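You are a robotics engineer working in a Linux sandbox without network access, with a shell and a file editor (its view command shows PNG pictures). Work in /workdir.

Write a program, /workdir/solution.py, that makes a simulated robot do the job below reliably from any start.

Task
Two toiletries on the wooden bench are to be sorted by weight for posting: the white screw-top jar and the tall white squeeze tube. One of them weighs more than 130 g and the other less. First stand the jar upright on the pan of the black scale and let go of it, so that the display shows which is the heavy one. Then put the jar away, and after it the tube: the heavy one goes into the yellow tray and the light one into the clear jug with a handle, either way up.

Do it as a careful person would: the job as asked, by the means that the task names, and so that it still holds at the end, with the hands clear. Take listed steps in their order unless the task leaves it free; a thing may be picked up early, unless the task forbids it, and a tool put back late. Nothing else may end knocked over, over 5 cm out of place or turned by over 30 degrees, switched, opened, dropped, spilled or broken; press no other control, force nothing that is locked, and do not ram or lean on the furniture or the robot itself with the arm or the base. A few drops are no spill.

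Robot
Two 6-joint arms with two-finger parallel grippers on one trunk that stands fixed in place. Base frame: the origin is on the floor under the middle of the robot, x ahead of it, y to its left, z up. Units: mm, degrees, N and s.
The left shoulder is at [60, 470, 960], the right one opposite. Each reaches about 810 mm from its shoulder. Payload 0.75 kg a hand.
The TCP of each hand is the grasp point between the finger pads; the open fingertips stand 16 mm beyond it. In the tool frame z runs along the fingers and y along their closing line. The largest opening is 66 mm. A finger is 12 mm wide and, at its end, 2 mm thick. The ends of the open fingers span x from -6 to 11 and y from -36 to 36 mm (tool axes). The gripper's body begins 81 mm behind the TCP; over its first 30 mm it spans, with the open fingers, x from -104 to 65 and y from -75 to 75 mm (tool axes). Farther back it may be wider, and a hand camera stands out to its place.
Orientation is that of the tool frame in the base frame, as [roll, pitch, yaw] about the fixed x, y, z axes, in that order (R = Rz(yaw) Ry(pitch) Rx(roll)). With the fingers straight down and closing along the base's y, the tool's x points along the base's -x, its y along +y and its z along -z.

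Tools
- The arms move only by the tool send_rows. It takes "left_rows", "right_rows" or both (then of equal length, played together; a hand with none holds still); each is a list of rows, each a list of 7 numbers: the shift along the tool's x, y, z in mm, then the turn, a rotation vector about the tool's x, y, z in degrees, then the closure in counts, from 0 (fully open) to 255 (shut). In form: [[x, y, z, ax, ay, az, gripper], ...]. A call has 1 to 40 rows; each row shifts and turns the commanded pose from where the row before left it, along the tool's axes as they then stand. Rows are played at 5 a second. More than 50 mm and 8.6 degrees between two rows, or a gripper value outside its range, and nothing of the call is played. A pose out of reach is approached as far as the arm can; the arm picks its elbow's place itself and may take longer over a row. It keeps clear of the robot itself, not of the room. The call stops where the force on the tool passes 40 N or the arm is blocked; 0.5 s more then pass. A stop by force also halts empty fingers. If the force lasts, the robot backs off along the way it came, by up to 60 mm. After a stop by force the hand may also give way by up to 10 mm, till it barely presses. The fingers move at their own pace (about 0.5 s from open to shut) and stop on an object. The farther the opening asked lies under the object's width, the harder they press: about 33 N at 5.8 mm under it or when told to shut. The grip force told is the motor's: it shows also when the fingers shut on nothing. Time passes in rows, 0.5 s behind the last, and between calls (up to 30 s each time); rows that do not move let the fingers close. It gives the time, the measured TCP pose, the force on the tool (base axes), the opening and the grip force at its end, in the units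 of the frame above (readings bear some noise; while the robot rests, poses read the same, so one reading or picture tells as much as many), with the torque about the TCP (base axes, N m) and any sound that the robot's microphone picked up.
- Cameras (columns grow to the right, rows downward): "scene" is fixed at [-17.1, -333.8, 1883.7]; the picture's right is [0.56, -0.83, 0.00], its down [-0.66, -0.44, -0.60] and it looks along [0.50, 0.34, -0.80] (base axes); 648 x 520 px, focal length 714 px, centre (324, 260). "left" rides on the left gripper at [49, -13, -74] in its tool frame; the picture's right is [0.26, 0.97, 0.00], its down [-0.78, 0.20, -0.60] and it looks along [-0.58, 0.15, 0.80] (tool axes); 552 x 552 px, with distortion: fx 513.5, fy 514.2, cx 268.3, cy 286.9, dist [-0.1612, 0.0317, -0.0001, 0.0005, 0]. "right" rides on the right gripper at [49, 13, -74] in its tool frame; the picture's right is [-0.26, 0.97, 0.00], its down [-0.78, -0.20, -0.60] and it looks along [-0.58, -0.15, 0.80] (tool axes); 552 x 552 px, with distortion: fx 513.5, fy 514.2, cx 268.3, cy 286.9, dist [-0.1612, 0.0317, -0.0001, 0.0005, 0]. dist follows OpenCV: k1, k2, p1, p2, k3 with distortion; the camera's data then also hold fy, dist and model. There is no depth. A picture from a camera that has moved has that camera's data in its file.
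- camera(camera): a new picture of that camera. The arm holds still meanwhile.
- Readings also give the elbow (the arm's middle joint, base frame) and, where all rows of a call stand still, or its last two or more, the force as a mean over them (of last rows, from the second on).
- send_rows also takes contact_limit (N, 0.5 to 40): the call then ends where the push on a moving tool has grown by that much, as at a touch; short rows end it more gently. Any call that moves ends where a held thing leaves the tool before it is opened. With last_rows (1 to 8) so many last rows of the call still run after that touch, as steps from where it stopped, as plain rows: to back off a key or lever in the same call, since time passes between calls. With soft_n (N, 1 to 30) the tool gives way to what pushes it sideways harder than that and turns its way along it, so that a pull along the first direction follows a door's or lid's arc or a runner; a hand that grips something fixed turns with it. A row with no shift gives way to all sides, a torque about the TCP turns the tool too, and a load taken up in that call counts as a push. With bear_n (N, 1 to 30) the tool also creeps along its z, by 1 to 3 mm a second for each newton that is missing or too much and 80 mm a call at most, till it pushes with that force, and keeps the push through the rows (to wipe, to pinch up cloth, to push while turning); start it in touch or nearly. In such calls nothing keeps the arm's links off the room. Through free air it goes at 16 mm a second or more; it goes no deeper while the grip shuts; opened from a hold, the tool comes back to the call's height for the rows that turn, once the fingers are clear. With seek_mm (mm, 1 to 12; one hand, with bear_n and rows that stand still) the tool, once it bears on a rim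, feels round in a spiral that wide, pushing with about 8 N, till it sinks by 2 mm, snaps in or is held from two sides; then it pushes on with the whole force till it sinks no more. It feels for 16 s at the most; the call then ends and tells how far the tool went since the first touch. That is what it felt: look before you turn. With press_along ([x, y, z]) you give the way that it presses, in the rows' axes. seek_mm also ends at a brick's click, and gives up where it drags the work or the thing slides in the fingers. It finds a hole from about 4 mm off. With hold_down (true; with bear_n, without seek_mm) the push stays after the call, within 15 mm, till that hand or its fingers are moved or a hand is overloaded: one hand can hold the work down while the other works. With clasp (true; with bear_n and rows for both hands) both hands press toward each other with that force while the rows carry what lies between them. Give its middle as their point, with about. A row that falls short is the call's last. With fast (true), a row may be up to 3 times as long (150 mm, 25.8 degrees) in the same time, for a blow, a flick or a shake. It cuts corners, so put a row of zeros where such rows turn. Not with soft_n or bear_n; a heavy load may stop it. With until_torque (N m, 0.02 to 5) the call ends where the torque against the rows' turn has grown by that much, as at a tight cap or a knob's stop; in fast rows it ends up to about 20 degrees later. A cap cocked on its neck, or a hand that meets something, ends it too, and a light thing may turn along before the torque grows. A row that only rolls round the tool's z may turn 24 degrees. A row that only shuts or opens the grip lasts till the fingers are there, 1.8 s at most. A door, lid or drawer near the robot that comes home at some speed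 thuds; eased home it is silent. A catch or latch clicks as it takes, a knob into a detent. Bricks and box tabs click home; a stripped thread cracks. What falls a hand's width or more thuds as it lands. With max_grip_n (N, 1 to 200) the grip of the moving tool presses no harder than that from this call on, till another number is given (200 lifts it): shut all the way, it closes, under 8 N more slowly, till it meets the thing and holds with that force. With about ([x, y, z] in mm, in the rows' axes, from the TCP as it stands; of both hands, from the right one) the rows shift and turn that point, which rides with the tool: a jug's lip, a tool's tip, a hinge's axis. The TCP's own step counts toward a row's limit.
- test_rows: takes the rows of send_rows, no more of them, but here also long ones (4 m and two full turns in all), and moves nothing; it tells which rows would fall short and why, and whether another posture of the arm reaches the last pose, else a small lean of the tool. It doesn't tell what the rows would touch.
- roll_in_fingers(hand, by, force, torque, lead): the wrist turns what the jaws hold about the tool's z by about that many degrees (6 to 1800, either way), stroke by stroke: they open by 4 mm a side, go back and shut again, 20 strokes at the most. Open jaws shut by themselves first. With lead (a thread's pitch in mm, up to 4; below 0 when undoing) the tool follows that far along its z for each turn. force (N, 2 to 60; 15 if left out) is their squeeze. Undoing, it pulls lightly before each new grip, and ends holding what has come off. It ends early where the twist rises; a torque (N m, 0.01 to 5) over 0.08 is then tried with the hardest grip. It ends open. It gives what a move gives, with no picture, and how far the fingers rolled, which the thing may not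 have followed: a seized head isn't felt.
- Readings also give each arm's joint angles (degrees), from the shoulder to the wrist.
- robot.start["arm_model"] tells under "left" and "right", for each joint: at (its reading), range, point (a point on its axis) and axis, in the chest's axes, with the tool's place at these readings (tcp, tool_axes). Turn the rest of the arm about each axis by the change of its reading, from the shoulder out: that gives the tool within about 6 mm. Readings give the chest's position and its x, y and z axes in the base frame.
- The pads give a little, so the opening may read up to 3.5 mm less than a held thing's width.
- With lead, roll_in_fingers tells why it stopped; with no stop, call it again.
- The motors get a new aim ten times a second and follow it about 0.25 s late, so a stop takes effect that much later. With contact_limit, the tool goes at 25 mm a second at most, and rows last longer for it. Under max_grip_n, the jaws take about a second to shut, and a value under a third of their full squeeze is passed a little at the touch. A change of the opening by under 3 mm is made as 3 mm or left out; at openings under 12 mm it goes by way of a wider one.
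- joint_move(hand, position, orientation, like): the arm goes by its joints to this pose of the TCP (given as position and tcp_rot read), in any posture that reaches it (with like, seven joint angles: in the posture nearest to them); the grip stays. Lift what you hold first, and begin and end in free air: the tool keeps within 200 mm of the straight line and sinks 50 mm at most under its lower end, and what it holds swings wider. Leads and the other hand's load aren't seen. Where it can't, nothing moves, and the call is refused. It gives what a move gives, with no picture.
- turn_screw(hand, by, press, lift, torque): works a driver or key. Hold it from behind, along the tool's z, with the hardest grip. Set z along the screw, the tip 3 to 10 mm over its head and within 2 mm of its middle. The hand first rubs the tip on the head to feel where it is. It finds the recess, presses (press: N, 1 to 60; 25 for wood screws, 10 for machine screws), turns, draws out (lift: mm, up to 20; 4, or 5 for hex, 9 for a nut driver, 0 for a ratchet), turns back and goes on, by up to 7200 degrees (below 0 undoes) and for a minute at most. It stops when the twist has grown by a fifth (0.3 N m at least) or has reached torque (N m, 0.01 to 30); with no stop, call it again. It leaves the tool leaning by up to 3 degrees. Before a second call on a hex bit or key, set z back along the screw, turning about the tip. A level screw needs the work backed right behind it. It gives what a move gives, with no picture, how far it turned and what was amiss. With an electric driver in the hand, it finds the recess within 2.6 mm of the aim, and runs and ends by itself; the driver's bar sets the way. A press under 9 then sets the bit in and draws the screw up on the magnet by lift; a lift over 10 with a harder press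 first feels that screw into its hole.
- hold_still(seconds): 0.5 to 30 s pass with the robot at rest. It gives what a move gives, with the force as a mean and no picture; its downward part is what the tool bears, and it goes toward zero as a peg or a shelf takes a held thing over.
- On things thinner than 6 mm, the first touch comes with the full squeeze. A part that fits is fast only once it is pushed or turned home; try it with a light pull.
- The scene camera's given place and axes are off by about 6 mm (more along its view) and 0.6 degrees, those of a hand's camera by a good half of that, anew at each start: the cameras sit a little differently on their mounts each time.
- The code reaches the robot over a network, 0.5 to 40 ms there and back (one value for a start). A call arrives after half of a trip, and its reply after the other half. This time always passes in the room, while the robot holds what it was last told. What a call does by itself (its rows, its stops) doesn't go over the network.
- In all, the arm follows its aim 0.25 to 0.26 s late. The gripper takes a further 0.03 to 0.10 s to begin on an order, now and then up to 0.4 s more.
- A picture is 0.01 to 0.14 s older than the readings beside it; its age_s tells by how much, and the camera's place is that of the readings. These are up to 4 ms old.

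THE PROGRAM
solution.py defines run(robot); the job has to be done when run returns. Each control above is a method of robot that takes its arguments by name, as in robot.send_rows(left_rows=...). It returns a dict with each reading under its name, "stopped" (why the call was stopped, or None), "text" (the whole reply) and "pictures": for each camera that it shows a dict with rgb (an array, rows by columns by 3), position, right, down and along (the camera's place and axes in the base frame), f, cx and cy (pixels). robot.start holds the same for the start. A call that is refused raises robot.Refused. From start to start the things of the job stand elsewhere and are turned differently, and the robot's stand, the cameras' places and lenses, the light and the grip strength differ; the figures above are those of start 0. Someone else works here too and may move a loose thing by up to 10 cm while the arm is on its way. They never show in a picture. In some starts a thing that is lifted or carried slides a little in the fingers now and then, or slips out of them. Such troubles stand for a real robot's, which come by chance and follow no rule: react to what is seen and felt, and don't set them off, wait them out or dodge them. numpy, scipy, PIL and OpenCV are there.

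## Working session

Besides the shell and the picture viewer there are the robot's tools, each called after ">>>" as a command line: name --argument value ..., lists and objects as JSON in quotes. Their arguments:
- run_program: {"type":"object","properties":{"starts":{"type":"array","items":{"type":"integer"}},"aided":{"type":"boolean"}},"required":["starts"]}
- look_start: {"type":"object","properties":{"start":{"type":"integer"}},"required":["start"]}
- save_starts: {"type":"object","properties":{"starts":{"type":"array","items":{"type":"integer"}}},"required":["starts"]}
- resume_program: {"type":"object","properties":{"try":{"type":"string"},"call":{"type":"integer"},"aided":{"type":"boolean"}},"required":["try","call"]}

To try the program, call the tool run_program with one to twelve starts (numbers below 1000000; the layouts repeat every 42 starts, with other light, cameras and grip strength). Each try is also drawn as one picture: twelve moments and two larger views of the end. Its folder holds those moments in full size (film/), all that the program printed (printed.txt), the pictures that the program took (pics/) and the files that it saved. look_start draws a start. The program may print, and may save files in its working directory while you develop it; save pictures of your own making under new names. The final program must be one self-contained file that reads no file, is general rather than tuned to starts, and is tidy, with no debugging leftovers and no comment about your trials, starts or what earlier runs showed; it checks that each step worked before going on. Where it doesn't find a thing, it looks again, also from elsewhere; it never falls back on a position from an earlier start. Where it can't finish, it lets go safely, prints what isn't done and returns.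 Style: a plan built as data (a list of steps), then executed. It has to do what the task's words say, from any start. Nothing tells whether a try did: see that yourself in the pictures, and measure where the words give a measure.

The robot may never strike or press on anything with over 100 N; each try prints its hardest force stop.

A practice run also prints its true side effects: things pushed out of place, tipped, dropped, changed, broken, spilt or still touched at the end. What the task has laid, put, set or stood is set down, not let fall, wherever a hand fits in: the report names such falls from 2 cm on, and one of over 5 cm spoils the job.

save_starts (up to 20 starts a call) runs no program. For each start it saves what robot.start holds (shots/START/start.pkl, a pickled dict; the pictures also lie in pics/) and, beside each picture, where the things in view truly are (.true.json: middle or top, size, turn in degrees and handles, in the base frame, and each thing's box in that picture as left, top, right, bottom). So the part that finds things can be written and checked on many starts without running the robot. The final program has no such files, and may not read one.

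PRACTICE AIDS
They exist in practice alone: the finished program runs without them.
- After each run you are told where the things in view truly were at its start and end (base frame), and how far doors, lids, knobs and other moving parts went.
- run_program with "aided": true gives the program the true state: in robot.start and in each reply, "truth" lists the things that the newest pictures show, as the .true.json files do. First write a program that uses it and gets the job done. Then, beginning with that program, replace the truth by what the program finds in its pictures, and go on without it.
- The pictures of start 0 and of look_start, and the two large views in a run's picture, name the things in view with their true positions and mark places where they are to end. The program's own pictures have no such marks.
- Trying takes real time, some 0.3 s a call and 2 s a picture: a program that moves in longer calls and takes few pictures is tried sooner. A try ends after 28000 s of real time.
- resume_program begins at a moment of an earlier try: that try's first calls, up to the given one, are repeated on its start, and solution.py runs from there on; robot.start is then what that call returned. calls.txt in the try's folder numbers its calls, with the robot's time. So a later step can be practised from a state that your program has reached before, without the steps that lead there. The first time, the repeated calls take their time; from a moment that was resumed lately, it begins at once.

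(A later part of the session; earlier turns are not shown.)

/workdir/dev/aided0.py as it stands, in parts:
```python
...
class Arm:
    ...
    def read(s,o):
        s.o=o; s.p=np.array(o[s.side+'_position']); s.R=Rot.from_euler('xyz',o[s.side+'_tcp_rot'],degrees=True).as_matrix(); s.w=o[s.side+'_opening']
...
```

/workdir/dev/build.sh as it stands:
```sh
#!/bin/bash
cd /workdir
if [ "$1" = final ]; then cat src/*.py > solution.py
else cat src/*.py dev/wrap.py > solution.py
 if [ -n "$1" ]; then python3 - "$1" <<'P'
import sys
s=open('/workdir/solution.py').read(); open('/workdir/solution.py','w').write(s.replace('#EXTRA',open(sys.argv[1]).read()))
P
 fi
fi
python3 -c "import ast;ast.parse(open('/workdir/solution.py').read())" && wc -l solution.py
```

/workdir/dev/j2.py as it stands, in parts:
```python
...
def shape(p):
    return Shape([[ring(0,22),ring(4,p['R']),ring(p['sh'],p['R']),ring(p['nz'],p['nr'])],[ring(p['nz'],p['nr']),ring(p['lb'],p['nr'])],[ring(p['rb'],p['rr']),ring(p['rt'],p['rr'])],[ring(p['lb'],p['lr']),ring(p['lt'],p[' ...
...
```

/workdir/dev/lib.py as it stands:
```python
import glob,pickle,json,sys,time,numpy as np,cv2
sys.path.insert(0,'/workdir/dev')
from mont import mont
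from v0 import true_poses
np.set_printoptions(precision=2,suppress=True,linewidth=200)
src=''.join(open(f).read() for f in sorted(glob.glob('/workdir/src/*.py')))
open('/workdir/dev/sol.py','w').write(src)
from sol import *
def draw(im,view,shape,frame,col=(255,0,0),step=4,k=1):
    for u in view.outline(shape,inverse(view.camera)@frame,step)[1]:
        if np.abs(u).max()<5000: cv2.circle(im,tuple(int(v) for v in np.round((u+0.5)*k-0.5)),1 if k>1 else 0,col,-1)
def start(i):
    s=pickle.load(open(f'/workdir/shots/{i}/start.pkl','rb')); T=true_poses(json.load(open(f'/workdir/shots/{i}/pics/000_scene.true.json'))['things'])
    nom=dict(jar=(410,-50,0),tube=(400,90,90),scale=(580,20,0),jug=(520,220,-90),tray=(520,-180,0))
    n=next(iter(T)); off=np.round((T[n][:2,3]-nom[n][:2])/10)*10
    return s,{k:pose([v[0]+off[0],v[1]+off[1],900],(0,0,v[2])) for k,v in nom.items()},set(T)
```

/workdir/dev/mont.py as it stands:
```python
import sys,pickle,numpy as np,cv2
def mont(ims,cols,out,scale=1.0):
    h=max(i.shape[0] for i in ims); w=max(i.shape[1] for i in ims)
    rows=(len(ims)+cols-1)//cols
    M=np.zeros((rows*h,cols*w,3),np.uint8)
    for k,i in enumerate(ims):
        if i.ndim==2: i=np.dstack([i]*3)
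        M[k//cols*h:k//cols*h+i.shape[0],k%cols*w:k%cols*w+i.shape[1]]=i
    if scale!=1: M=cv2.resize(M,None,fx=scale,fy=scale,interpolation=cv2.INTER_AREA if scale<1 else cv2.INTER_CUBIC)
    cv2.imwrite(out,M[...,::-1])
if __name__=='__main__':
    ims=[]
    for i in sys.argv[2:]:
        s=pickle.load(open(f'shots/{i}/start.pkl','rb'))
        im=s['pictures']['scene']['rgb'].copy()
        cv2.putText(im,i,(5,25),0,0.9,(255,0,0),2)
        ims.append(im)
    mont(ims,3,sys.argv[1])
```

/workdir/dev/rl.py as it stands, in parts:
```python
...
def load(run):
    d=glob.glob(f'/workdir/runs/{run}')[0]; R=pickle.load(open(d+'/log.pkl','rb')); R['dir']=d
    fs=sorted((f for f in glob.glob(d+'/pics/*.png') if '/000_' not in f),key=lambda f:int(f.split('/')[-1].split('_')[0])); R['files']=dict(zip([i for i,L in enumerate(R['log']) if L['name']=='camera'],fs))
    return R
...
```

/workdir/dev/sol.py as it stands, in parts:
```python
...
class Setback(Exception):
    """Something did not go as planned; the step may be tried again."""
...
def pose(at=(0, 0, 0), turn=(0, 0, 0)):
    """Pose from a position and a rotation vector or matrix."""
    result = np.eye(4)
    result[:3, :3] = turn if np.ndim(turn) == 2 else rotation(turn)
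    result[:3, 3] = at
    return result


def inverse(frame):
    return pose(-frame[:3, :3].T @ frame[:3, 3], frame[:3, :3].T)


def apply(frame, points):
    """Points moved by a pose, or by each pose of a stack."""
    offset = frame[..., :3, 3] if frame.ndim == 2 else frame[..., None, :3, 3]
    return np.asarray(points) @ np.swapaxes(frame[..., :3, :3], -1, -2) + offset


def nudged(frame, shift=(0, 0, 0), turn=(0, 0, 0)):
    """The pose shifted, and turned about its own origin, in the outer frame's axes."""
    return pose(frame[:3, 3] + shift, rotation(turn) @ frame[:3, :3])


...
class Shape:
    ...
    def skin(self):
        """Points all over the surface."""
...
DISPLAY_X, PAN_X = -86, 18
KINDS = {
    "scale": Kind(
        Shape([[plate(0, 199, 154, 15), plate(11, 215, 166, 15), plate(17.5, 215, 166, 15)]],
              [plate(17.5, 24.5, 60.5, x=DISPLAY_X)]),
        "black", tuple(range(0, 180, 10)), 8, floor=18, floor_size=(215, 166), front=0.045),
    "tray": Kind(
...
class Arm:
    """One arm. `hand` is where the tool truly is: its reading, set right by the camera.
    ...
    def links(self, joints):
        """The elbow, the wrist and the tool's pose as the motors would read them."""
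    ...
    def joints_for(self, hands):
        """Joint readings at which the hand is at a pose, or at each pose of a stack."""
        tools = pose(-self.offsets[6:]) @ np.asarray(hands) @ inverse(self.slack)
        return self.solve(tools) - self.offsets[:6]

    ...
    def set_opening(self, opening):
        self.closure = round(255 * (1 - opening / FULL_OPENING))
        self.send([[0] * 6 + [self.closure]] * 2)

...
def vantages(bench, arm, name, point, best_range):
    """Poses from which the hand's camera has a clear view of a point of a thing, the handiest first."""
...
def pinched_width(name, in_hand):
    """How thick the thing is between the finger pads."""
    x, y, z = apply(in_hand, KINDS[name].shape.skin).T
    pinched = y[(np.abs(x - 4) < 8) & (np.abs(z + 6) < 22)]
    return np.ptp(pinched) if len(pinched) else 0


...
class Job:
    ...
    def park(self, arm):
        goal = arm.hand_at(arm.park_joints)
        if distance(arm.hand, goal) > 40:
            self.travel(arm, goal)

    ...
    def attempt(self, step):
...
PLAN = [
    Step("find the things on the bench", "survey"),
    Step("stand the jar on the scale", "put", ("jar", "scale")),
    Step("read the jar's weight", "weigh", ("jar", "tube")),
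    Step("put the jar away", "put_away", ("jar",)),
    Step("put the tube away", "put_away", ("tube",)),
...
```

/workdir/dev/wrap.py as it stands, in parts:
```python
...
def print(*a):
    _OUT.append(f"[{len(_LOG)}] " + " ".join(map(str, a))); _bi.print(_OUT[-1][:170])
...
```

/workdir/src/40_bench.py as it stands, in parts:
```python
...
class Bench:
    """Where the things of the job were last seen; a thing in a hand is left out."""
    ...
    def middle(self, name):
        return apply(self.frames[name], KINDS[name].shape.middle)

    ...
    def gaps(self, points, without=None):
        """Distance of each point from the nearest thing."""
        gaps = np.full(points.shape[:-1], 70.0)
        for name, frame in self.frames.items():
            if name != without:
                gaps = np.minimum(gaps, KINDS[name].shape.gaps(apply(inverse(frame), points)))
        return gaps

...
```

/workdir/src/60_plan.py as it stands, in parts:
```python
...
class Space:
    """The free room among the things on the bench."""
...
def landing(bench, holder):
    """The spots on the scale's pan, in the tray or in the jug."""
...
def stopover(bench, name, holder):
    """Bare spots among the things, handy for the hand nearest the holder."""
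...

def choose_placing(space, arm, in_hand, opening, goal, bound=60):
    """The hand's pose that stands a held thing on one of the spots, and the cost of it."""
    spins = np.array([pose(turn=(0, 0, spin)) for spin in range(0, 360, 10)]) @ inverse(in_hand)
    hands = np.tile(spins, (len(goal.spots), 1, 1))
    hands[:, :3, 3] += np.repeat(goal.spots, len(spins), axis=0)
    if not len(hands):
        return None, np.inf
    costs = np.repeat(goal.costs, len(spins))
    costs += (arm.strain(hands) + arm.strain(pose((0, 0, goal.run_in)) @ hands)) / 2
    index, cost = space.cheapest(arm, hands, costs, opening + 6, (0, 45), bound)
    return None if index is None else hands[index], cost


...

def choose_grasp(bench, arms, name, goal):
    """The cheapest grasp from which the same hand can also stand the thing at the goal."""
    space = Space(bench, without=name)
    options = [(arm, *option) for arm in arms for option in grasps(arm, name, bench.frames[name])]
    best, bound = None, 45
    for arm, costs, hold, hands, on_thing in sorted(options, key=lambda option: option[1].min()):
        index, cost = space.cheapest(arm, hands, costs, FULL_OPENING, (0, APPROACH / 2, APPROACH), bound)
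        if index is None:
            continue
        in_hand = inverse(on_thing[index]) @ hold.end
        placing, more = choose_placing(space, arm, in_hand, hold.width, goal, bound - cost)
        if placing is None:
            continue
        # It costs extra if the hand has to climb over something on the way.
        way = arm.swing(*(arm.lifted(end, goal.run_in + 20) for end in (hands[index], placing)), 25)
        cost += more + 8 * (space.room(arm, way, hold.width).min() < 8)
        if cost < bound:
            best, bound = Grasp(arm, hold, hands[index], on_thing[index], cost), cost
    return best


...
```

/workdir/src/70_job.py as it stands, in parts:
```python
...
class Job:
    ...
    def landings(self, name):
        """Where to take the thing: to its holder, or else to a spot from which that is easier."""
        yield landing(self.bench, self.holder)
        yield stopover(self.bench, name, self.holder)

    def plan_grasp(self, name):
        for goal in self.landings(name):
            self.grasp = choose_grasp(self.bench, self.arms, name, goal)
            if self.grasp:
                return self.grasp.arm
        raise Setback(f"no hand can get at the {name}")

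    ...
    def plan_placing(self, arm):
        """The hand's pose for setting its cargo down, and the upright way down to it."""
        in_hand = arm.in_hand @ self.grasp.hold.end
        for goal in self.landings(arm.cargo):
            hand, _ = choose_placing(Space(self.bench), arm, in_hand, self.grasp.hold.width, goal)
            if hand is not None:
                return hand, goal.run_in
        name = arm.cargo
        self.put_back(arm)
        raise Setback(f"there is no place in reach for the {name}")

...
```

>>> run_program --starts '[38,39,40,41,42,43,44,45,46,47,48,49]' --aided true

```text
start 38: the program ran to its end; ended at 165 s after 118 calls; force stops 0; side effects: none; picture: runs/019_start38/film.png
truly, at the start (base frame, mm): vitamin jar middle [410.0, -50.0, 951.0], turned 90.0 degrees; dosing scale pan top [598.0, 20.0, 918.0], turned -90.0 degrees; pocket finds tray inside top [520.0, -180.0, 904.0], turned -180.0 degrees; hand cream tube middle [400.0, 90.0, 990.0], turned 90.0 degrees; measuring jug middle [520.0, 198.0, 963.0], turned 90.0 degrees; door key middle [340.0, 460.0, 901.0], turned 130.0 degrees; coin middle [340.0, 520.0, 901.0], turned 90.0 degrees; coat button middle [340.0, 590.0, 902.0], turned 90.0 degrees; sorting bench right drawer middle [499.0, 437.0, 781.0], slid to 0.0 (shut 0.0, open 336.0); pocket finds tray middle [520.0, -180.0, 920.0], turned -180.0 degrees; ultraviolet steriliser start button middle [662.0, 390.0, 918.0], slid to -0.0 (shut 0.0, open 3.0); toothbrush middle [564.0, 732.0, 906.0], turned -158.0 degrees
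truly, at the end (base frame, mm): vitamin jar middle [546.0, -183.0, 955.0], turned 46.0 degrees; dosing scale pan top [598.0, 20.0, 918.0], turned -90.0 degrees; pocket finds tray inside top [520.0, -180.0, 904.0], turned -180.0 degrees; hand cream tube middle [520.0, 222.0, 994.0], turned 150.0 degrees; measuring jug middle [520.0, 198.0, 963.0], turned 90.0 degrees; coat button middle [340.0, 590.0, 902.0], turned 90.0 degrees; coin middle [340.0, 520.0, 901.0], turned 90.0 degrees; clothes peg middle [328.0, 899.0, 905.0], turned 101.0 degrees; door key middle [340.0, 460.0, 901.0], turned 130.0 degrees; clothes peg middle [328.0, 999.0, 905.0], turned 95.0 degrees
truly, parts that move: sorting bench right drawer slides from 0 (shut) to 336 (open) mm: 0 at the start, 0 to 0 on the way, 0 at the end; ultraviolet steriliser start button slides from 0 (shut) to 3 (open) mm: -0 at the start, -0 to -0 on the way, -0 at the end; dosing scale tare button slides from 0 (shut) to 2 (open) mm: -0 at the start, -0 to -0 on the way, -0 at the end; sorting bench far right drawer slides from 0 (shut) to 336 (open) mm: 0 at the start, 0 to 0 on the way, 0 at the end; travel soap case lid turns from 0 (shut) to 120 (open) degrees: -0 at the start, -0 to -0 on the way, -0 at the end; hand vacuum power button slides from 0 (shut) to 2 (open) mm: -0 at the start, -0 to -0 on the way, -0 at the end; mending chest elastic drawer slides from 0 (shut) to 125 (open) mm: 0 at the start, 0 to 0 on the way, 0 at the end; ultraviolet steriliser lid turns from 0 (shut) to 100 (open) degrees: -0 at the start, -0 to -0 on the way, -0 at the end
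[43] The jar weighs 161 g.
[118] Done: the jar is in the tray, the tube is in the jug

start 39: the program ran to its end; ended at 193 s after 140 calls; force stops 0; side effects: none; picture: runs/019_start39/film.png
truly, at the start (base frame, mm): vitamin jar middle [410.0, -50.0, 951.0], turned 90.0 degrees; dosing scale pan top [598.0, 20.0, 918.0], turned -90.0 degrees; pocket finds tray inside top [520.0, -180.0, 904.0], turned -180.0 degrees; hand cream tube middle [400.0, 90.0, 990.0], turned 90.0 degrees; measuring jug middle [520.0, 198.0, 963.0], turned 90.0 degrees; door key middle [340.0, 460.0, 901.0], turned 130.0 degrees; coin middle [340.0, 520.0, 901.0], turned 90.0 degrees; coat button middle [340.0, 590.0, 902.0], turned 90.0 degrees; sorting bench right drawer middle [499.0, 437.0, 781.0], slid to 0.0 (shut 0.0, open 336.0); pocket finds tray middle [520.0, -180.0, 920.0], turned -180.0 degrees; ultraviolet steriliser start button middle [662.0, 390.0, 918.0], slid to -0.0 (shut 0.0, open 3.0); toothbrush middle [564.0, 732.0, 906.0], turned -158.0 degrees
truly, at the end (base frame, mm): vitamin jar middle [542.0, -178.0, 955.0], turned 50.0 degrees; dosing scale pan top [598.0, 20.0, 918.0], turned -90.0 degrees; pocket finds tray inside top [520.0, -180.0, 904.0], turned -180.0 degrees; hand cream tube middle [522.0, 220.0, 994.0], turned 150.0 degrees; measuring jug middle [520.0, 198.0, 963.0], turned 90.0 degrees
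truly, parts that move: sorting bench right drawer slides from 0 (shut) to 336 (open) mm: 0 at the start, 0 to 0 on the way, 0 at the end; ultraviolet steriliser start button slides from 0 (shut) to 3 (open) mm: -0 at the start, -0 to -0 on the way, -0 at the end; dosing scale tare button slides from 0 (shut) to 2 (open) mm: -0 at the start, -0 to -0 on the way, -0 at the end; sorting bench far right drawer slides from 0 (shut) to 336 (open) mm: 0 at the start, 0 to 0 on the way, 0 at the end; travel soap case lid turns from 0 (shut) to 120 (open) degrees: -0 at the start, -0 to -0 on the way, -0 at the end; mending chest elastic drawer slides from 0 (shut) to 125 (open) mm: 0 at the start, 0 to 0 on the way, 0 at the end; mending chest ribbon drawer slides from 0 (shut) to 125 (open) mm: 0 at the start, 0 to 0 on the way, 0 at the end; mending chest pegs drawer slides from 0 (shut) to 125 (open) mm: 0 at the start, 0 to 0 on the way, 0 at the end
[24] Setback at 'stand the jar on the scale': the jar slid in the fingers
[66] The jar weighs 161 g.
[140] Done: the jar is in the tray, the tube is in the jug

start 40: the program ran to its end; ended at 155 s after 119 calls; force stops 0; side effects: none; picture: runs/019_start40/film.png
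truly, at the start (base frame, mm): vitamin jar middle [410.0, -50.0, 951.0], turned 90.0 degrees; dosing scale pan top [598.0, 20.0, 918.0], turned -90.0 degrees; pocket finds tray inside top [520.0, -180.0, 904.0], turned -180.0 degrees; hand cream tube middle [400.0, 90.0, 990.0], turned 90.0 degrees; measuring jug middle [520.0, 198.0, 963.0], turned 90.0 degrees; door key middle [340.0, 460.0, 901.0], turned 130.0 degrees; coin middle [340.0, 520.0, 901.0], turned 90.0 degrees; coat button middle [340.0, 590.0, 902.0], turned 90.0 degrees; sorting bench right drawer middle [499.0, 437.0, 781.0], slid to 0.0 (shut 0.0, open 336.0); pocket finds tray middle [520.0, -180.0, 920.0], turned -180.0 degrees; ultraviolet steriliser start button middle [662.0, 390.0, 918.0], slid to -0.0 (shut 0.0, open 3.0); toothbrush middle [564.0, 732.0, 906.0], turned -158.0 degrees
truly, at the end (base frame, mm): vitamin jar middle [520.0, -178.0, 955.0], turned 73.0 degrees; dosing scale pan top [598.0, 20.0, 918.0], turned -90.0 degrees; pocket finds tray inside top [520.0, -180.0, 904.0], turned 180.0 degrees; hand cream tube middle [519.0, 292.0, 994.0], turned 159.0 degrees; measuring jug middle [519.0, 271.0, 963.0], turned 89.0 degrees
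truly, parts that move: sorting bench right drawer slides from 0 (shut) to 336 (open) mm: 0 at the start, 0 to 0 on the way, 0 at the end; ultraviolet steriliser start button slides from 0 (shut) to 3 (open) mm: -0 at the start, -0 to -0 on the way, -0 at the end; dosing scale tare button slides from 0 (shut) to 2 (open) mm: -0 at the start, -0 to -0 on the way, -0 at the end; sorting bench far right drawer slides from 0 (shut) to 336 (open) mm: 0 at the start, 0 to 0 on the way, 0 at the end; travel soap case lid turns from 0 (shut) to 120 (open) degrees: -0 at the start, -0 to -0 on the way, -0 at the end; mending chest elastic drawer slides from 0 (shut) to 125 (open) mm: 0 at the start, 0 to 0 on the way, 0 at the end; mending chest ribbon drawer slides from 0 (shut) to 125 (open) mm: 0 at the start, 0 to 0 on the way, 0 at the end; mending chest pegs drawer slides from 0 (shut) to 125 (open) mm: 0 at the start, 0 to 0 on the way, 0 at the end
[43] The jar weighs 161 g.
[119] Done: the jar is in the tray, the tube is in the jug

start 41: the program ran to its end; ended at 190 s after 132 calls; force stops 0; side effects: none; picture: runs/019_start41/film.png
truly, at the start (base frame, mm): vitamin jar middle [460.0, 0.0, 951.0], turned 90.0 degrees; dosing scale pan top [648.0, 70.0, 918.0], turned -90.0 degrees; pocket finds tray inside top [570.0, -130.0, 904.0], turned -180.0 degrees; hand cream tube middle [450.0, 140.0, 990.0], turned 90.0 degrees; measuring jug middle [570.0, 248.0, 963.0], turned 90.0 degrees; door key middle [390.0, 510.0, 901.0], turned 130.0 degrees; coin middle [390.0, 570.0, 901.0], turned 90.0 degrees; coat button middle [390.0, 640.0, 902.0], turned 90.0 degrees
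truly, at the end (base frame, mm): vitamin jar middle [592.0, -129.0, 955.0], turned 74.0 degrees; dosing scale pan top [648.0, 70.0, 918.0], turned -90.0 degrees; pocket finds tray inside top [570.0, -130.0, 904.0], turned -180.0 degrees; hand cream tube middle [572.0, 272.0, 994.0], turned 155.0 degrees; measuring jug middle [570.0, 248.0, 963.0], turned 90.0 degrees; coat button middle [390.0, 640.0, 902.0], turned 90.0 degrees; coin middle [390.0, 570.0, 901.0], turned 90.0 degrees; door key middle [390.0, 510.0, 901.0], turned 130.0 degrees
truly, parts that move: dosing scale tare button slides from 0 (shut) to 2 (open) mm: -0 at the start, -0 to -0 on the way, -0 at the end; sorting bench far right drawer slides from 0 (shut) to 336 (open) mm: 0 at the start, 0 to 0 on the way, 0 at the end; travel soap case lid turns from 0 (shut) to 120 (open) degrees: -0 at the start, -0 to -0 on the way, -0 at the end; mending chest ribbon drawer slides from 0 (shut) to 125 (open) mm: 0 at the start, 0 to 0 on the way, 0 at the end; mending chest elastic drawer slides from 0 (shut) to 125 (open) mm: 0 at the start, 0 to 0 on the way, 0 at the end; mending chest spare soap drawer slides from 0 (shut) to 125 (open) mm: 0 at the start, 0 to 0 on the way, 0 at the end; hand vacuum power button slides from 0 (shut) to 2 (open) mm: -0 at the start, -0 to -0 on the way, -0 at the end; ultraviolet steriliser lid turns from 0 (shut) to 100 (open) degrees: -0 at the start, -0 to -0 on the way, -0 at the end
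[46] The jar weighs 161 g.
[132] Done: the jar is in the tray, the tube is in the jug

start 42: the program ran to its end; ended at 145 s after 114 calls; force stops 0; side effects: none; picture: runs/019_start42/film.png
truly, at the start (base frame, mm): vitamin jar middle [410.0, -150.0, 951.0], turned 90.0 degrees; dosing scale pan top [598.0, -80.0, 918.0], turned -90.0 degrees; pocket finds tray inside top [520.0, -280.0, 904.0], turned -180.0 degrees; hand cream tube middle [400.0, -10.0, 990.0], turned 90.0 degrees; measuring jug middle [520.0, 99.0, 963.0], turned 90.0 degrees; vitamin jar lid middle [410.0, -150.0, 998.0], turned 90.0 degrees; coat button middle [340.0, 490.0, 902.0], turned 90.0 degrees; coin middle [340.0, 420.0, 901.0], turned 90.0 degrees; door key middle [340.0, 360.0, 901.0], turned 130.0 degrees; dosing scale tare button middle [494.0, -135.0, 919.0], slid to -0.0 (shut 0.0, open 2.0); pocket finds tray middle [520.0, -280.0, 920.0], turned -180.0 degrees; toothbrush middle [563.0, 632.0, 906.0], turned -158.0 degrees; clothes peg middle [328.0, 799.0, 905.0], turned 101.0 degrees; clothes peg jaw middle [338.0, 799.0, 905.0], turned to -0.0 degrees (shut 0.0, open 20.0); dosing scale middle [580.0, -80.0, 909.0], turned -90.0 degrees; hot towel cabinet power button middle [636.0, 640.0, 927.0], slid to -0.0 (shut 0.0, open 3.0)
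truly, at the end (base frame, mm): vitamin jar middle [522.0, -279.0, 955.0], turned 86.0 degrees; dosing scale pan top [598.0, -80.0, 918.0], turned -90.0 degrees; hand cream tube middle [521.0, 124.0, 994.0], turned 135.0 degrees; measuring jug middle [520.0, 99.0, 963.0], turned 90.0 degrees; clothes peg middle [328.0, 799.0, 905.0], turned 101.0 degrees; clothes peg jaw middle [338.0, 799.0, 905.0], turned to -0.0 degrees (shut 0.0, open 20.0); clothes peg middle [327.0, 900.0, 905.0], turned 95.0 degrees; clothes peg jaw middle [338.0, 899.0, 905.0], turned to -0.0 degrees (shut 0.0, open 20.0); coat button middle [340.0, 490.0, 902.0], turned 90.0 degrees; coin middle [340.0, 420.0, 901.0], turned 90.0 degrees; lint roller middle [400.0, 920.0, 926.0], turned 100.0 degrees; clothes peg jaw middle [337.0, 999.0, 905.0], turned to -0.0 degrees (shut 0.0, open 20.0)
truly, parts that move: dosing scale tare button slides from 0 (shut) to 2 (open) mm: -0 at the start, -0 to -0 on the way, -0 at the end; clothes peg jaw turns from 0 (shut) to 20 (open) degrees: -0 at the start, -0 to -0 on the way, -0 at the end; hot towel cabinet power button slides from 0 (shut) to 3 (open) mm: -0 at the start, -0 to -0 on the way, -0 at the end; clothes peg jaw turns from 0 (shut) to 20 (open) degrees: -0 at the start, -0 to -0 on the way, -0 at the end; clothes peg jaw turns from 0 (shut) to 20 (open) degrees: -0 at the start, -0 to -0 on the way, -0 at the end; clothes peg jaw turns from 0 (shut) to 20 (open) degrees: -0 at the start, -0 to -0 on the way, -0 at the end; sorting bench far right drawer slides from 0 (shut) to 336 (open) mm: 0 at the start, 0 to 0 on the way, 0 at the end; hand vacuum power button slides from 0 (shut) to 2 (open) mm: -0 at the start, -0 to -0 on the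 way, -0 at the end
[39] The jar weighs 161 g.
[114] Done: the jar is in the tray, the tube is in the jug

start 43: the program ran to its end; ended at 168 s after 119 calls; force stops 0; side effects: none; picture: runs/019_start43/film.png
truly, at the start (base frame, mm): vitamin jar middle [410.0, -50.0, 951.0], turned 90.0 degrees; dosing scale pan top [598.0, 20.0, 918.0], turned -90.0 degrees; pocket finds tray inside top [520.0, -180.0, 904.0], turned -180.0 degrees; hand cream tube middle [400.0, 90.0, 990.0], turned 90.0 degrees; measuring jug middle [520.0, 198.0, 963.0], turned 90.0 degrees; door key middle [340.0, 460.0, 901.0], turned 130.0 degrees; coin middle [340.0, 520.0, 901.0], turned 90.0 degrees; coat button middle [340.0, 590.0, 902.0], turned 90.0 degrees; sorting bench right drawer middle [499.0, 437.0, 781.0], slid to 0.0 (shut 0.0, open 336.0); pocket finds tray middle [520.0, -180.0, 920.0], turned -180.0 degrees; ultraviolet steriliser start button middle [662.0, 390.0, 918.0], slid to -0.0 (shut 0.0, open 3.0); toothbrush middle [564.0, 732.0, 906.0], turned -158.0 degrees
truly, at the end (base frame, mm): vitamin jar middle [541.0, -176.0, 955.0], turned 62.0 degrees; dosing scale pan top [598.0, 20.0, 918.0], turned -90.0 degrees; pocket finds tray inside top [520.0, -180.0, 904.0], turned -180.0 degrees; hand cream tube middle [522.0, 218.0, 994.0], turned 150.0 degrees; measuring jug middle [520.0, 198.0, 963.0], turned 90.0 degrees; coat button middle [340.0, 590.0, 902.0], turned 90.0 degrees; coin middle [340.0, 520.0, 901.0], turned 90.0 degrees; clothes peg middle [328.0, 899.0, 905.0], turned 101.0 degrees; door key middle [340.0, 460.0, 901.0], turned 130.0 degrees
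truly, parts that move: sorting bench right drawer slides from 0 (shut) to 336 (open) mm: 0 at the start, 0 to 0 on the way, 0 at the end; ultraviolet steriliser start button slides from 0 (shut) to 3 (open) mm: -0 at the start, -0 to -0 on the way, -0 at the end; dosing scale tare button slides from 0 (shut) to 2 (open) mm: -0 at the start, -0 to -0 on the way, -0 at the end; sorting bench far right drawer slides from 0 (shut) to 336 (open) mm: 0 at the start, 0 to 0 on the way, 0 at the end; travel soap case lid turns from 0 (shut) to 120 (open) degrees: -0 at the start, -0 to -0 on the way, -0 at the end; hand vacuum power button slides from 0 (shut) to 2 (open) mm: -0 at the start, -0 to -0 on the way, -0 at the end; mending chest elastic drawer slides from 0 (shut) to 125 (open) mm: 0 at the start, 0 to 0 on the way, 0 at the end; ultraviolet steriliser lid turns from 0 (shut) to 100 (open) degrees: -0 at the start, -0 to -0 on the way, -0 at the end
[44] The jar weighs 161 g.
[119] Done: the jar is in the tray, the tube is in the jug

start 44: the program ran to its end; ended at 167 s after 124 calls; force stops 0; side effects: none; picture: runs/019_start44/film.png
truly, at the start (base frame, mm): vitamin jar middle [410.0, -50.0, 951.0], turned 90.0 degrees; dosing scale pan top [598.0, 20.0, 918.0], turned -90.0 degrees; pocket finds tray inside top [520.0, -180.0, 904.0], turned -180.0 degrees; hand cream tube middle [400.0, 90.0, 990.0], turned 90.0 degrees; measuring jug middle [520.0, 198.0, 963.0], turned 90.0 degrees; door key middle [340.0, 460.0, 901.0], turned 130.0 degrees; coin middle [340.0, 520.0, 901.0], turned 90.0 degrees; coat button middle [340.0, 590.0, 902.0], turned 90.0 degrees; sorting bench right drawer middle [499.0, 437.0, 781.0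], slid to 0.0 (shut 0.0, open 336.0); ultraviolet steriliser start button middle [662.0, 390.0, 918.0], slid to -0.0 (shut 0.0, open 3.0); pocket finds tray middle [520.0, -180.0, 920.0], turned -180.0 degrees; toothbrush middle [564.0, 732.0, 906.0], turned -158.0 degrees
truly, at the end (base frame, mm): vitamin jar middle [543.0, -181.0, 955.0], turned 73.0 degrees; dosing scale pan top [598.0, 20.0, 918.0], turned -90.0 degrees; pocket finds tray inside top [520.0, -180.0, 904.0], turned -180.0 degrees; hand cream tube middle [522.0, 221.0, 994.0], turned 149.0 degrees; measuring jug middle [520.0, 198.0, 963.0], turned 90.0 degrees; coat button middle [340.0, 590.0, 902.0], turned 90.0 degrees; coin middle [340.0, 520.0, 901.0], turned 90.0 degrees; door key middle [340.0, 460.0, 901.0], turned 130.0 degrees; clothes peg jaw middle [338.0, 999.0, 905.0], turned to -0.0 degrees (shut 0.0, open 20.0)
truly, parts that move: sorting bench right drawer slides from 0 (shut) to 336 (open) mm: 0 at the start, 0 to 0 on the way, 0 at the end; ultraviolet steriliser start button slides from 0 (shut) to 3 (open) mm: -0 at the start, -0 to -0 on the way, -0 at the end; clothes peg jaw turns from 0 (shut) to 20 (open) degrees: -0 at the start, -0 to -0 on the way, -0 at the end; dosing scale tare button slides from 0 (shut) to 2 (open) mm: -0 at the start, -0 to -0 on the way, -0 at the end; sorting bench far right drawer slides from 0 (shut) to 336 (open) mm: 0 at the start, 0 to 0 on the way, 0 at the end; travel soap case lid turns from 0 (shut) to 120 (open) degrees: -0 at the start, -0 to -0 on the way, -0 at the end; mending chest ribbon drawer slides from 0 (shut) to 125 (open) mm: 0 at the start, 0 to 0 on the way, 0 at the end; mending chest elastic drawer slides from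 0 (shut) to 125 (open) mm: 0 at the start, 0 to 0 on the way, 0 at the end
[46] The jar weighs 161 g.
[124] Done: the jar is in the tray, the tube is in the jug

start 45: the program ran to its end; ended at 169 s after 121 calls; force stops 0; side effects: none; picture: runs/019_start45/film.png
truly, at the start (base frame, mm): vitamin jar middle [460.0, -50.0, 951.0], turned 90.0 degrees; dosing scale pan top [648.0, 20.0, 918.0], turned -90.0 degrees; pocket finds tray inside top [570.0, -180.0, 904.0], turned -180.0 degrees; hand cream tube middle [450.0, 90.0, 990.0], turned 90.0 degrees; measuring jug middle [570.0, 198.0, 963.0], turned 90.0 degrees; door key middle [390.0, 460.0, 901.0], turned 130.0 degrees; coin middle [390.0, 520.0, 901.0], turned 90.0 degrees; coat button middle [390.0, 590.0, 902.0], turned 90.0 degrees
truly, at the end (base frame, mm): vitamin jar middle [574.0, -180.0, 955.0], turned 151.0 degrees; dosing scale pan top [648.0, 20.0, 918.0], turned -90.0 degrees; pocket finds tray inside top [570.0, -180.0, 904.0], turned 180.0 degrees; hand cream tube middle [573.0, 221.0, 994.0], turned 150.0 degrees; measuring jug middle [570.0, 198.0, 963.0], turned 90.0 degrees
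truly, parts that move: dosing scale tare button slides from 0 (shut) to 2 (open) mm: -0 at the start, -0 to -0 on the way, -0 at the end; sorting bench far right drawer slides from 0 (shut) to 336 (open) mm: 0 at the start, 0 to 0 on the way, 0 at the end; travel soap case lid turns from 0 (shut) to 120 (open) degrees: -0 at the start, -0 to -0 on the way, -0 at the end; hand vacuum power button slides from 0 (shut) to 2 (open) mm: -0 at the start, -0 to -0 on the way, -0 at the end; mending chest ribbon drawer slides from 0 (shut) to 125 (open) mm: 0 at the start, 0 to 0 on the way, 0 at the end; mending chest elastic drawer slides from 0 (shut) to 125 (open) mm: 0 at the start, 0 to 0 on the way, 0 at the end; mending chest thimbles drawer slides from 0 (shut) to 125 (open) mm: 0 at the start, 0 to 0 on the way, 0 at the end; ultraviolet steriliser start button slides from 0 (shut) to 3 (open) mm: -0 at the start, -0 to -0 on the way, -0 at the end
[42] The jar weighs 161 g.
[121] Done: the jar is in the tray, the tube is in the jug

start 46: the program ran to its end; ended at 168 s after 120 calls; force stops 0; side effects: none; picture: runs/019_start46/film.png
truly, at the start (base frame, mm): vitamin jar middle [410.0, -50.0, 951.0], turned 90.0 degrees; dosing scale pan top [598.0, 20.0, 918.0], turned -90.0 degrees; pocket finds tray inside top [520.0, -180.0, 904.0], turned -180.0 degrees; hand cream tube middle [400.0, 90.0, 990.0], turned 90.0 degrees; measuring jug middle [520.0, 198.0, 963.0], turned 90.0 degrees; door key middle [340.0, 460.0, 901.0], turned 130.0 degrees; coin middle [340.0, 520.0, 901.0], turned 90.0 degrees; coat button middle [340.0, 590.0, 902.0], turned 90.0 degrees; sorting bench right drawer middle [499.0, 437.0, 781.0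], slid to 0.0 (shut 0.0, open 336.0); pocket finds tray middle [520.0, -180.0, 920.0], turned -180.0 degrees; ultraviolet steriliser start button middle [662.0, 390.0, 918.0], slid to -0.0 (shut 0.0, open 3.0); toothbrush middle [564.0, 732.0, 906.0], turned -158.0 degrees
truly, at the end (base frame, mm): vitamin jar middle [542.0, -181.0, 955.0], turned 56.0 degrees; dosing scale pan top [598.0, 20.0, 918.0], turned -90.0 degrees; pocket finds tray inside top [520.0, -180.0, 904.0], turned -180.0 degrees; hand cream tube middle [524.0, 222.0, 994.0], turned 151.0 degrees; measuring jug middle [520.0, 198.0, 963.0], turned 90.0 degrees; coat button middle [340.0, 590.0, 902.0], turned 90.0 degrees; coin middle [340.0, 520.0, 901.0], turned 90.0 degrees; clothes peg jaw middle [338.0, 899.0, 905.0], turned to -0.0 degrees (shut 0.0, open 20.0); door key middle [340.0, 460.0, 901.0], turned 130.0 degrees; clothes peg jaw middle [338.0, 999.0, 905.0], turned to -0.0 degrees (shut 0.0, open 20.0)
truly, parts that move: sorting bench right drawer slides from 0 (shut) to 336 (open) mm: 0 at the start, 0 to 0 on the way, 0 at the end; ultraviolet steriliser start button slides from 0 (shut) to 3 (open) mm: -0 at the start, -0 to -0 on the way, -0 at the end; clothes peg jaw turns from 0 (shut) to 20 (open) degrees: -0 at the start, -0 to -0 on the way, -0 at the end; clothes peg jaw turns from 0 (shut) to 20 (open) degrees: -0 at the start, -0 to -0 on the way, -0 at the end; dosing scale tare button slides from 0 (shut) to 2 (open) mm: -0 at the start, -0 to -0 on the way, -0 at the end; sorting bench far right drawer slides from 0 (shut) to 336 (open) mm: 0 at the start, 0 to 0 on the way, 0 at the end; travel soap case lid turns from 0 (shut) to 120 (open) degrees: -0 at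 the start, -0 to -0 on the way, -0 at the end; clothes peg jaw turns from 0 (shut) to 20 (open) degrees: -0 at the start, -0 to -0 on the way, -0 at the end
[43] The jar weighs 161 g.
[120] Done: the jar is in the tray, the tube is in the jug

start 47: the program ran to its end; ended at 157 s after 124 calls; force stops 0; side effects: none; picture: runs/019_start47/film.png
truly, at the start (base frame, mm): vitamin jar middle [410.0, -50.0, 951.0], turned 90.0 degrees; dosing scale pan top [598.0, 20.0, 918.0], turned -90.0 degrees; pocket finds tray inside top [520.0, -180.0, 904.0], turned -180.0 degrees; hand cream tube middle [400.0, 90.0, 990.0], turned 90.0 degrees; measuring jug middle [520.0, 198.0, 963.0], turned 90.0 degrees; door key middle [340.0, 460.0, 901.0], turned 130.0 degrees; coin middle [340.0, 520.0, 901.0], turned 90.0 degrees; coat button middle [340.0, 590.0, 902.0], turned 90.0 degrees; sorting bench right drawer middle [499.0, 437.0, 781.0], slid to 0.0 (shut 0.0, open 336.0); ultraviolet steriliser start button middle [662.0, 390.0, 918.0], slid to -0.0 (shut 0.0, open 3.0); pocket finds tray middle [520.0, -180.0, 920.0], turned -180.0 degrees; toothbrush middle [564.0, 732.0, 906.0], turned -158.0 degrees
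truly, at the end (base frame, mm): vitamin jar middle [522.0, -175.0, 955.0], turned 83.0 degrees; dosing scale pan top [598.0, 20.0, 918.0], turned -90.0 degrees; hand cream tube middle [521.0, 219.0, 994.0], turned 150.0 degrees; measuring jug middle [520.0, 198.0, 963.0], turned 90.0 degrees; coat button middle [340.0, 590.0, 902.0], turned 90.0 degrees; coin middle [340.0, 520.0, 901.0], turned 90.0 degrees; door key middle [340.0, 460.0, 901.0], turned 130.0 degrees
truly, parts that move: sorting bench right drawer slides from 0 (shut) to 336 (open) mm: 0 at the start, 0 to 0 on the way, 0 at the end; ultraviolet steriliser start button slides from 0 (shut) to 3 (open) mm: -0 at the start, -0 to -0 on the way, -0 at the end; dosing scale tare button slides from 0 (shut) to 2 (open) mm: -0 at the start, -0 to -0 on the way, -0 at the end; sorting bench far right drawer slides from 0 (shut) to 336 (open) mm: 0 at the start, 0 to 0 on the way, 0 at the end; travel soap case lid turns from 0 (shut) to 120 (open) degrees: -0 at the start, -0 to -0 on the way, -0 at the end; mending chest elastic drawer slides from 0 (shut) to 125 (open) mm: 0 at the start, 0 to 0 on the way, 0 at the end; mending chest ribbon drawer slides from 0 (shut) to 125 (open) mm: 0 at the start, 0 to 0 on the way, 0 at the end; mending chest spare soap drawer slides from 0 (shut) to 125 (open) mm: 0 at the start, 0 to 0 on the way, 0 at the end
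[43] The jar weighs 161 g.
[124] Done: the jar is in the tray, the tube is in the jug

start 48: the program ran to its end; ended at 197 s after 146 calls; force stops 0; side effects: none; picture: runs/019_start48/film.png
truly, at the start (base frame, mm): vitamin jar middle [410.0, -50.0, 951.0], turned 90.0 degrees; dosing scale pan top [598.0, 20.0, 918.0], turned -90.0 degrees; pocket finds tray inside top [520.0, -180.0, 904.0], turned -180.0 degrees; hand cream tube middle [400.0, 90.0, 990.0], turned 90.0 degrees; measuring jug middle [520.0, 198.0, 963.0], turned 90.0 degrees; door key middle [340.0, 460.0, 901.0], turned 130.0 degrees; coin middle [340.0, 520.0, 901.0], turned 90.0 degrees; coat button middle [340.0, 590.0, 902.0], turned 90.0 degrees; sorting bench right drawer middle [499.0, 437.0, 781.0], slid to 0.0 (shut 0.0, open 336.0); pocket finds tray middle [520.0, -180.0, 920.0], turned -180.0 degrees; ultraviolet steriliser start button middle [662.0, 390.0, 918.0], slid to -0.0 (shut 0.0, open 3.0); toothbrush middle [564.0, 732.0, 906.0], turned -158.0 degrees
truly, at the end (base frame, mm): vitamin jar middle [541.0, -182.0, 955.0], turned 55.0 degrees; dosing scale pan top [598.0, 20.0, 918.0], turned -90.0 degrees; pocket finds tray inside top [520.0, -180.0, 904.0], turned -180.0 degrees; hand cream tube middle [523.0, 218.0, 994.0], turned 150.0 degrees; measuring jug middle [520.0, 198.0, 963.0], turned 90.0 degrees; coat button middle [340.0, 590.0, 902.0], turned 90.0 degrees; coin middle [340.0, 520.0, 901.0], turned 90.0 degrees; door key middle [340.0, 460.0, 901.0], turned 130.0 degrees
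truly, parts that move: sorting bench right drawer slides from 0 (shut) to 336 (open) mm: 0 at the start, 0 to 0 on the way, 0 at the end; ultraviolet steriliser start button slides from 0 (shut) to 3 (open) mm: -0 at the start, -0 to -0 on the way, -0 at the end; dosing scale tare button slides from 0 (shut) to 2 (open) mm: -0 at the start, -0 to -0 on the way, -0 at the end; sorting bench far right drawer slides from 0 (shut) to 336 (open) mm: 0 at the start, 0 to 0 on the way, 0 at the end; travel soap case lid turns from 0 (shut) to 120 (open) degrees: -0 at the start, -0 to -0 on the way, -0 at the end; mending chest elastic drawer slides from 0 (shut) to 125 (open) mm: 0 at the start, 0 to 0 on the way, 0 at the end; mending chest pegs drawer slides from 0 (shut) to 125 (open) mm: 0 at the start, 0 to 0 on the way, 0 at the end; mending chest ribbon drawer slides from 0 (shut) to 125 (open) mm: 0 at the start, 0 to 0 on the way, 0 at the end
[25] Setback at 'stand the jar on the scale': the jar slid in the fingers
[66] The jar weighs 161 g.
[146] Done: the jar is in the tray, the tube is in the jug

start 49: the program ran to its end; ended at 229 s after 170 calls; force stops 0; side effects: none; picture: runs/019_start49/film.png
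truly, at the start (base frame, mm): vitamin jar middle [410.0, -50.0, 951.0], turned 90.0 degrees; dosing scale pan top [598.0, 20.0, 918.0], turned -90.0 degrees; pocket finds tray inside top [520.0, -180.0, 904.0], turned -180.0 degrees; hand cream tube middle [400.0, 90.0, 990.0], turned 90.0 degrees; measuring jug middle [520.0, 198.0, 963.0], turned 90.0 degrees; door key middle [340.0, 460.0, 901.0], turned 130.0 degrees; coin middle [340.0, 520.0, 901.0], turned 90.0 degrees; coat button middle [340.0, 590.0, 902.0], turned 90.0 degrees; sorting bench right drawer middle [499.0, 437.0, 781.0], slid to 0.0 (shut 0.0, open 336.0); pocket finds tray middle [520.0, -180.0, 920.0], turned -180.0 degrees; ultraviolet steriliser start button middle [662.0, 390.0, 918.0], slid to -0.0 (shut 0.0, open 3.0); toothbrush middle [564.0, 732.0, 906.0], turned -158.0 degrees
truly, at the end (base frame, mm): vitamin jar middle [543.0, -182.0, 955.0], turned 38.0 degrees; dosing scale pan top [598.0, 20.0, 918.0], turned -90.0 degrees; pocket finds tray inside top [520.0, -180.0, 904.0], turned -180.0 degrees; hand cream tube middle [522.0, 218.0, 994.0], turned 150.0 degrees; measuring jug middle [520.0, 198.0, 963.0], turned 90.0 degrees; coat button middle [340.0, 590.0, 902.0], turned 90.0 degrees; coin middle [340.0, 520.0, 901.0], turned 90.0 degrees; clothes peg middle [328.0, 899.0, 905.0], turned 101.0 degrees; door key middle [340.0, 460.0, 901.0], turned 130.0 degrees; clothes peg middle [328.0, 999.0, 905.0], turned 95.0 degrees
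truly, parts that move: sorting bench right drawer slides from 0 (shut) to 336 (open) mm: 0 at the start, 0 to 0 on the way, 0 at the end; ultraviolet steriliser start button slides from 0 (shut) to 3 (open) mm: -0 at the start, -0 to -0 on the way, -0 at the end; dosing scale tare button slides from 0 (shut) to 2 (open) mm: -0 at the start, -0 to -0 on the way, -0 at the end; sorting bench far right drawer slides from 0 (shut) to 336 (open) mm: 0 at the start, 0 to 0 on the way, 0 at the end; travel soap case lid turns from 0 (shut) to 120 (open) degrees: -0 at the start, -0 to -0 on the way, -0 at the end; hand vacuum power button slides from 0 (shut) to 2 (open) mm: -0 at the start, -0 to -0 on the way, -0 at the end; mending chest elastic drawer slides from 0 (shut) to 125 (open) mm: 0 at the start, 0 to 0 on the way, 0 at the end; ultraviolet steriliser lid turns from 0 (shut) to 100 (open) degrees: -0 at the start, -0 to -0 on the way, -0 at the end
[25] Setback at 'stand the jar on the scale': the jar slid in the fingers
[67] The jar weighs 161 g.
[127] Setback at 'put the tube away': the tube slid in the fingers
[170] Done: the jar is in the tray, the tube is in the jug
```

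```bash
cd /workdir/dev && python3 ev.py 019 | cut -c1-460
```

```text
019_start38 calls 118 => jar [563  -5 969] t0; 63:slid5 => jar [ 546 -183  955] t0; => tube [520 222 994] t0;
019_start39 calls 140 18:slid33 => jar [412 -49 951] t0; => jar [564  -2 969] t0; 89:slid3 => jar [ 542 -178  955] t0; 126:slid10 => tube [522 220 994] t0;
019_start40 calls 119 => jar [563 -18 969] t0; => jar [ 520 -178  955] t0; 98:slid16 => tube [519 292 994] t0;
    42:jug moved [-1 73  0] yaw1 t0
019_start41 calls 132 => jar [616  30 969] t0; => jar [ 592 -129  955] t0; => tube [572 272 994] t0;
019_start42 calls 114 => jar [567 -67 969] t0; 56:slid3 => jar [ 522 -279  955] t0; => tube [521 124 994] t0;
019_start43 calls 119 => jar [577   1 969] t0; => jar [ 541 -176  955] t0; => tube [522 218 994] t0;
019_start44 calls 124 => jar [575  11 969] t0; => jar [ 543 -181  955] t0; => tube [522 221 994] t0;
019_start45 calls 121 22(3,-4,-3)t13 22:slid14 => jar [614  -9 969] t0; => jar [ 574 -180  955] t0; 97(-3,0,10)t1 97:slid14 100(-3,1,9)t1 103(0,1,7)t1 => tube [573 221 994] t0;
019_start46 calls 120 => jar [574  -5 969] t0; => jar [ 542 -181  955] t0; 101:slid10 => tube [524 222 994] t0;
019_start47 calls 124 => jar [564  -5 969] t0; 61:slid3 => jar [ 522 -175  955] t0; 105:slid8 => tube [521 219 994] t0;
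019_start48 calls 146 19:slid35 => jar [411 -44 951] t0; 41:slid3 45:slid5 => jar [562   0 969] t0; => jar [ 541 -182  955] t0; => tube [523 218 994] t0;
019_start49 calls 170 18:slid23 => jar [410 -51 951] t0; => jar [566  -4 969] t0; => jar [ 543 -182  955] t0; 117:slid32 => tube [402  87 990] t0; 147:slid12 153(0,0,6)t2 => tube [522 218 994] t0;
```

```bash
cd /workdir/dev && cat > p3.py <<'P'
"""dry run of the real Job with perfect perception and a thing moved by up to 10 cm"""
from lib import *
import multiprocessing as mp, io, contextlib
cv2.setNumThreads(1)
S0=pickle.load(open('/workdir/shots/1/start.pkl','rb'))
NOM=dict(jar=(410,-50,0),tube=(400,90,90),scale=(580,20,0),jug=(520,220,-90),tray=(520,-180,0))
OFFS=[(0,0)]*5+[(0,-50),(50,50),(50,0),(0,-100),(0,50),(50,-50)]
class Rob:
    start=S0; Refused=KeyError
class Dry(Job):
    def __init__(s,frames):
        super().__init__(Rob); s.bench.frames=dict(frames); s.bench.first_frames=dict(frames); s.notes=[]; s.minel=99; s.minroom=99
        for a in s.arms:
            def follow(hands,learn=True,a=a):
                s.minel=min(s.minel,a.joints_for(hands)[:,2].min()); a.reading=a.links(a.joints_for(hands[-1]))[2]
            a.follow=follow
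            def so(o,a=a):
                a.closure=round(255*(1-o/66)); a.opening=o if o else s.grasp.hold.width-2
            a.set_opening=so
            a.sink_onto=lambda g,a=a:a.follow([g])
    def look_at_scene(s): return {}
    def look_from_hand(s,arm,target=None): return None
    def survey(s):
        for a in s.arms: s.park(a)
    def aim(s,arm,name,c): return s.bench.frames[name]@s.grasp.on_thing
    def grip(s,arm,name):
        s.notes.append(f"{name[0]}{arm.side[0]}{s.grasp.hold.tips:.0f}c{s.grasp.cost:.0f}"); 
        s.taken_from=arm.hand,s.bench.middle(name); ih=inverse(arm.hand)@s.bench.frames[name]; arm.opening=pinched_width(name,ih)-2; arm.closure=255
        arm.cargo,arm.in_hand,arm.pad_give=name,ih,2; del s.bench.frames[name]
    def read_scale(s):
        d=apply(s.bench.frames['scale'],(DISPLAY_X,0,18))
        if not any(next(vantages(s.bench,a,'scale',d,260),None) is not None for a in s.arms): raise Setback('no vantage')
        return 161
def case(seed):
    rng=np.random.default_rng(seed); off=OFFS[rng.integers(len(OFFS))]
    F={k:pose([v[0]+off[0],v[1]+off[1],900],(0,0,v[2])) for k,v in NOM.items()}
    n=list(NOM)[seed%5]; b=Bench(); b.frames=F
    for _ in range(200):
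        a=rng.uniform(0,2*np.pi); d=rng.uniform(50,100)*np.array([np.cos(a),np.sin(a),0]); f=nudged(F[n],d,(0,0,rng.uniform(-10,10)))
        p=apply(f,KINDS[n].shape.skin[::3])
        if b.gaps(p,n).min()>8 and p[:,0].min()>300+off[0]: break
    else: return None
    J=Dry(F); J.bench.frames[n]=f; out=io.StringIO(); t=time.process_time(); ok=True
    with contextlib.redirect_stdout(out):
        for st in PLAN:
            if not J.attempt(st): ok=False; break
    sb=[l[11:] for l in out.getvalue().splitlines() if l.startswith('Setback')]
    return seed,ok,off,n,d[:2].round(),J.notes[:8],round(J.minel),sb[:1],len(sb),round(time.process_time()-t)
if __name__=='__main__':
    import sol; sol.TRIES_PER_STEP=2
    seeds=range(int(sys.argv[1]),int(sys.argv[2])) if len(sys.argv)==3 else list(map(int,sys.argv[2:]))
    with mp.Pool(2) as P: R=[r for r in P.map(case,seeds,1) if r]
    print(len(R),'ok',sum(r[1] for r in R))
    for r in R:
        if not r[1] or r[8] or len(r[5])>3 or r[6]<33 or max(int(x.split('c')[1]) for x in r[5])>22: print(*r)
P
time python3 p3.py 0 100
```

```text
100 ok 99
2 True (0, 50) scale [60. 22.] ['jl86c14', 'jl86c17', 'tl126c1'] 31 [] 0 5
12 False (50, 50) scale [ 56. -20.] ['jl86c31'] 30 ["'put the jar away': no hand can get at the jar"] 2 4
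31 True (50, 50) tube [-23. -47.] ['jr52c20', 'jr86c14', 'tl126c2'] 30 [] 0 6
42 True (0, 0) scale [82. 55.] ['jl86c26', 'jl86c31', 'jr52c0', 'tl126c1'] 33 [] 0 7
52 True (50, -50) scale [62.  6.] ['jr86c22', 'jr86c11', 'tl126c3'] 32 [] 0 5
82 True (50, 0) scale [49. 26.] ['jr93c34', 'jr93c30', 'tl126c2'] 29 [] 0 5
87 True (50, 50) scale [ 45. -23.] ['jr93c20', 'jr93c30', 'tl126c2'] 30 [] 0 5
real	3m1.750s
user	5m55.589s
sys	0m2.176s
```

```bash
cd /workdir && python3 - <<'P'
p='src/70_job.py'; s=open(p).read()
s=s.replace('''        """Where to take the thing: to its holder, or else to a spot from which that is easier."""
        yield landing(self.bench, self.holder)
        yield stopover(self.bench, name, self.holder)
''','''        """Where to take the thing and at what cost: its holder, or else a spot from which that is easier."""
        return product((45, 120), (landing(self.bench, self.holder), stopover(self.bench, name, self.holder)))
''')
s=s.replace('''        for goal in self.landings(name):
            self.grasp = choose_grasp(self.bench, self.arms, name, goal)
''','''        for bound, goal in self.landings(name):
            self.grasp = choose_grasp(self.bench, self.arms, name, goal, bound)
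''')
s=s.replace('''        for goal in self.landings(arm.cargo):
            hand, _ = choose_placing(Space(self.bench), arm, in_hand, self.grasp.hold.width, goal)
''','''        for bound, goal in self.landings(arm.cargo):
            hand, _ = choose_placing(Space(self.bench), arm, in_hand, self.grasp.hold.width, goal, bound + 15)
''')
open(p,'w').write(s)
p='src/60_plan.py'; s=open(p).read()
s=s.replace("opening, goal, bound=60):","opening, goal, bound):")
s=s.replace("def choose_grasp(bench, arms, name, goal):","def choose_grasp(bench, arms, name, goal, bound):")
s=s.replace("    best, bound = None, 45\n","    best = None\n")
open(p,'w').write(s)
P
cd dev && python3 p3.py x 12 82 87 42; cat > x4.py <<'P'
# slip test: the held thing falls out once, somewhere on a carry, and the program is not told
_follow = Arm.follow
_drops = []
_carries = []
def _slipping(self, hands, learn=True):
    names = [f.name for f in _tb.extract_stack()]
    rng = np.random.default_rng(int(self.robot.start["pictures"]["scene"]["rgb"].astype(int).sum()))
    which = rng.choice(_WHICH); share = rng.uniform(0.15, 0.95)
    if self.cargo and not _drops and "set_down" in names and "travel" in names:
        _carries.append(1)
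        if len(_carries) == which:
            _drops.append(1); k = max(1, int(share * len(hands)))
            _follow(self, hands[:k], False)
            print("DROP", self.cargo, (self.hand @ self.in_hand)[:3, 3].round())
            self.set_opening(min(66, self.opening + 16)); self.set_opening(0)
            hands = hands[k - 1:]
    return _follow(self, hands, learn)
Arm.follow = _slipping
_WHICH = [3]
P
cd .. && dev/build.sh /workdir/dev/x4.py
```

```text
4 ok 3
12 False (50, 50) scale [ 56. -20.] ['jl86c31'] 30 ["'put the jar away': no hand can get at the jar"] 2 5
82 True (50, 0) scale [49. 26.] ['jr93c34', 'jr93c30', 'tl126c2'] 29 [] 0 5
87 True (50, 50) scale [ 45. -23.] ['jr93c20', 'jr93c30', 'tl126c2'] 30 [] 0 5
42 True (0, 0) scale [82. 55.] ['jl86c26', 'jl86c31', 'jr52c0', 'tl126c1'] 33 [] 0 7
1803 solution.py
```

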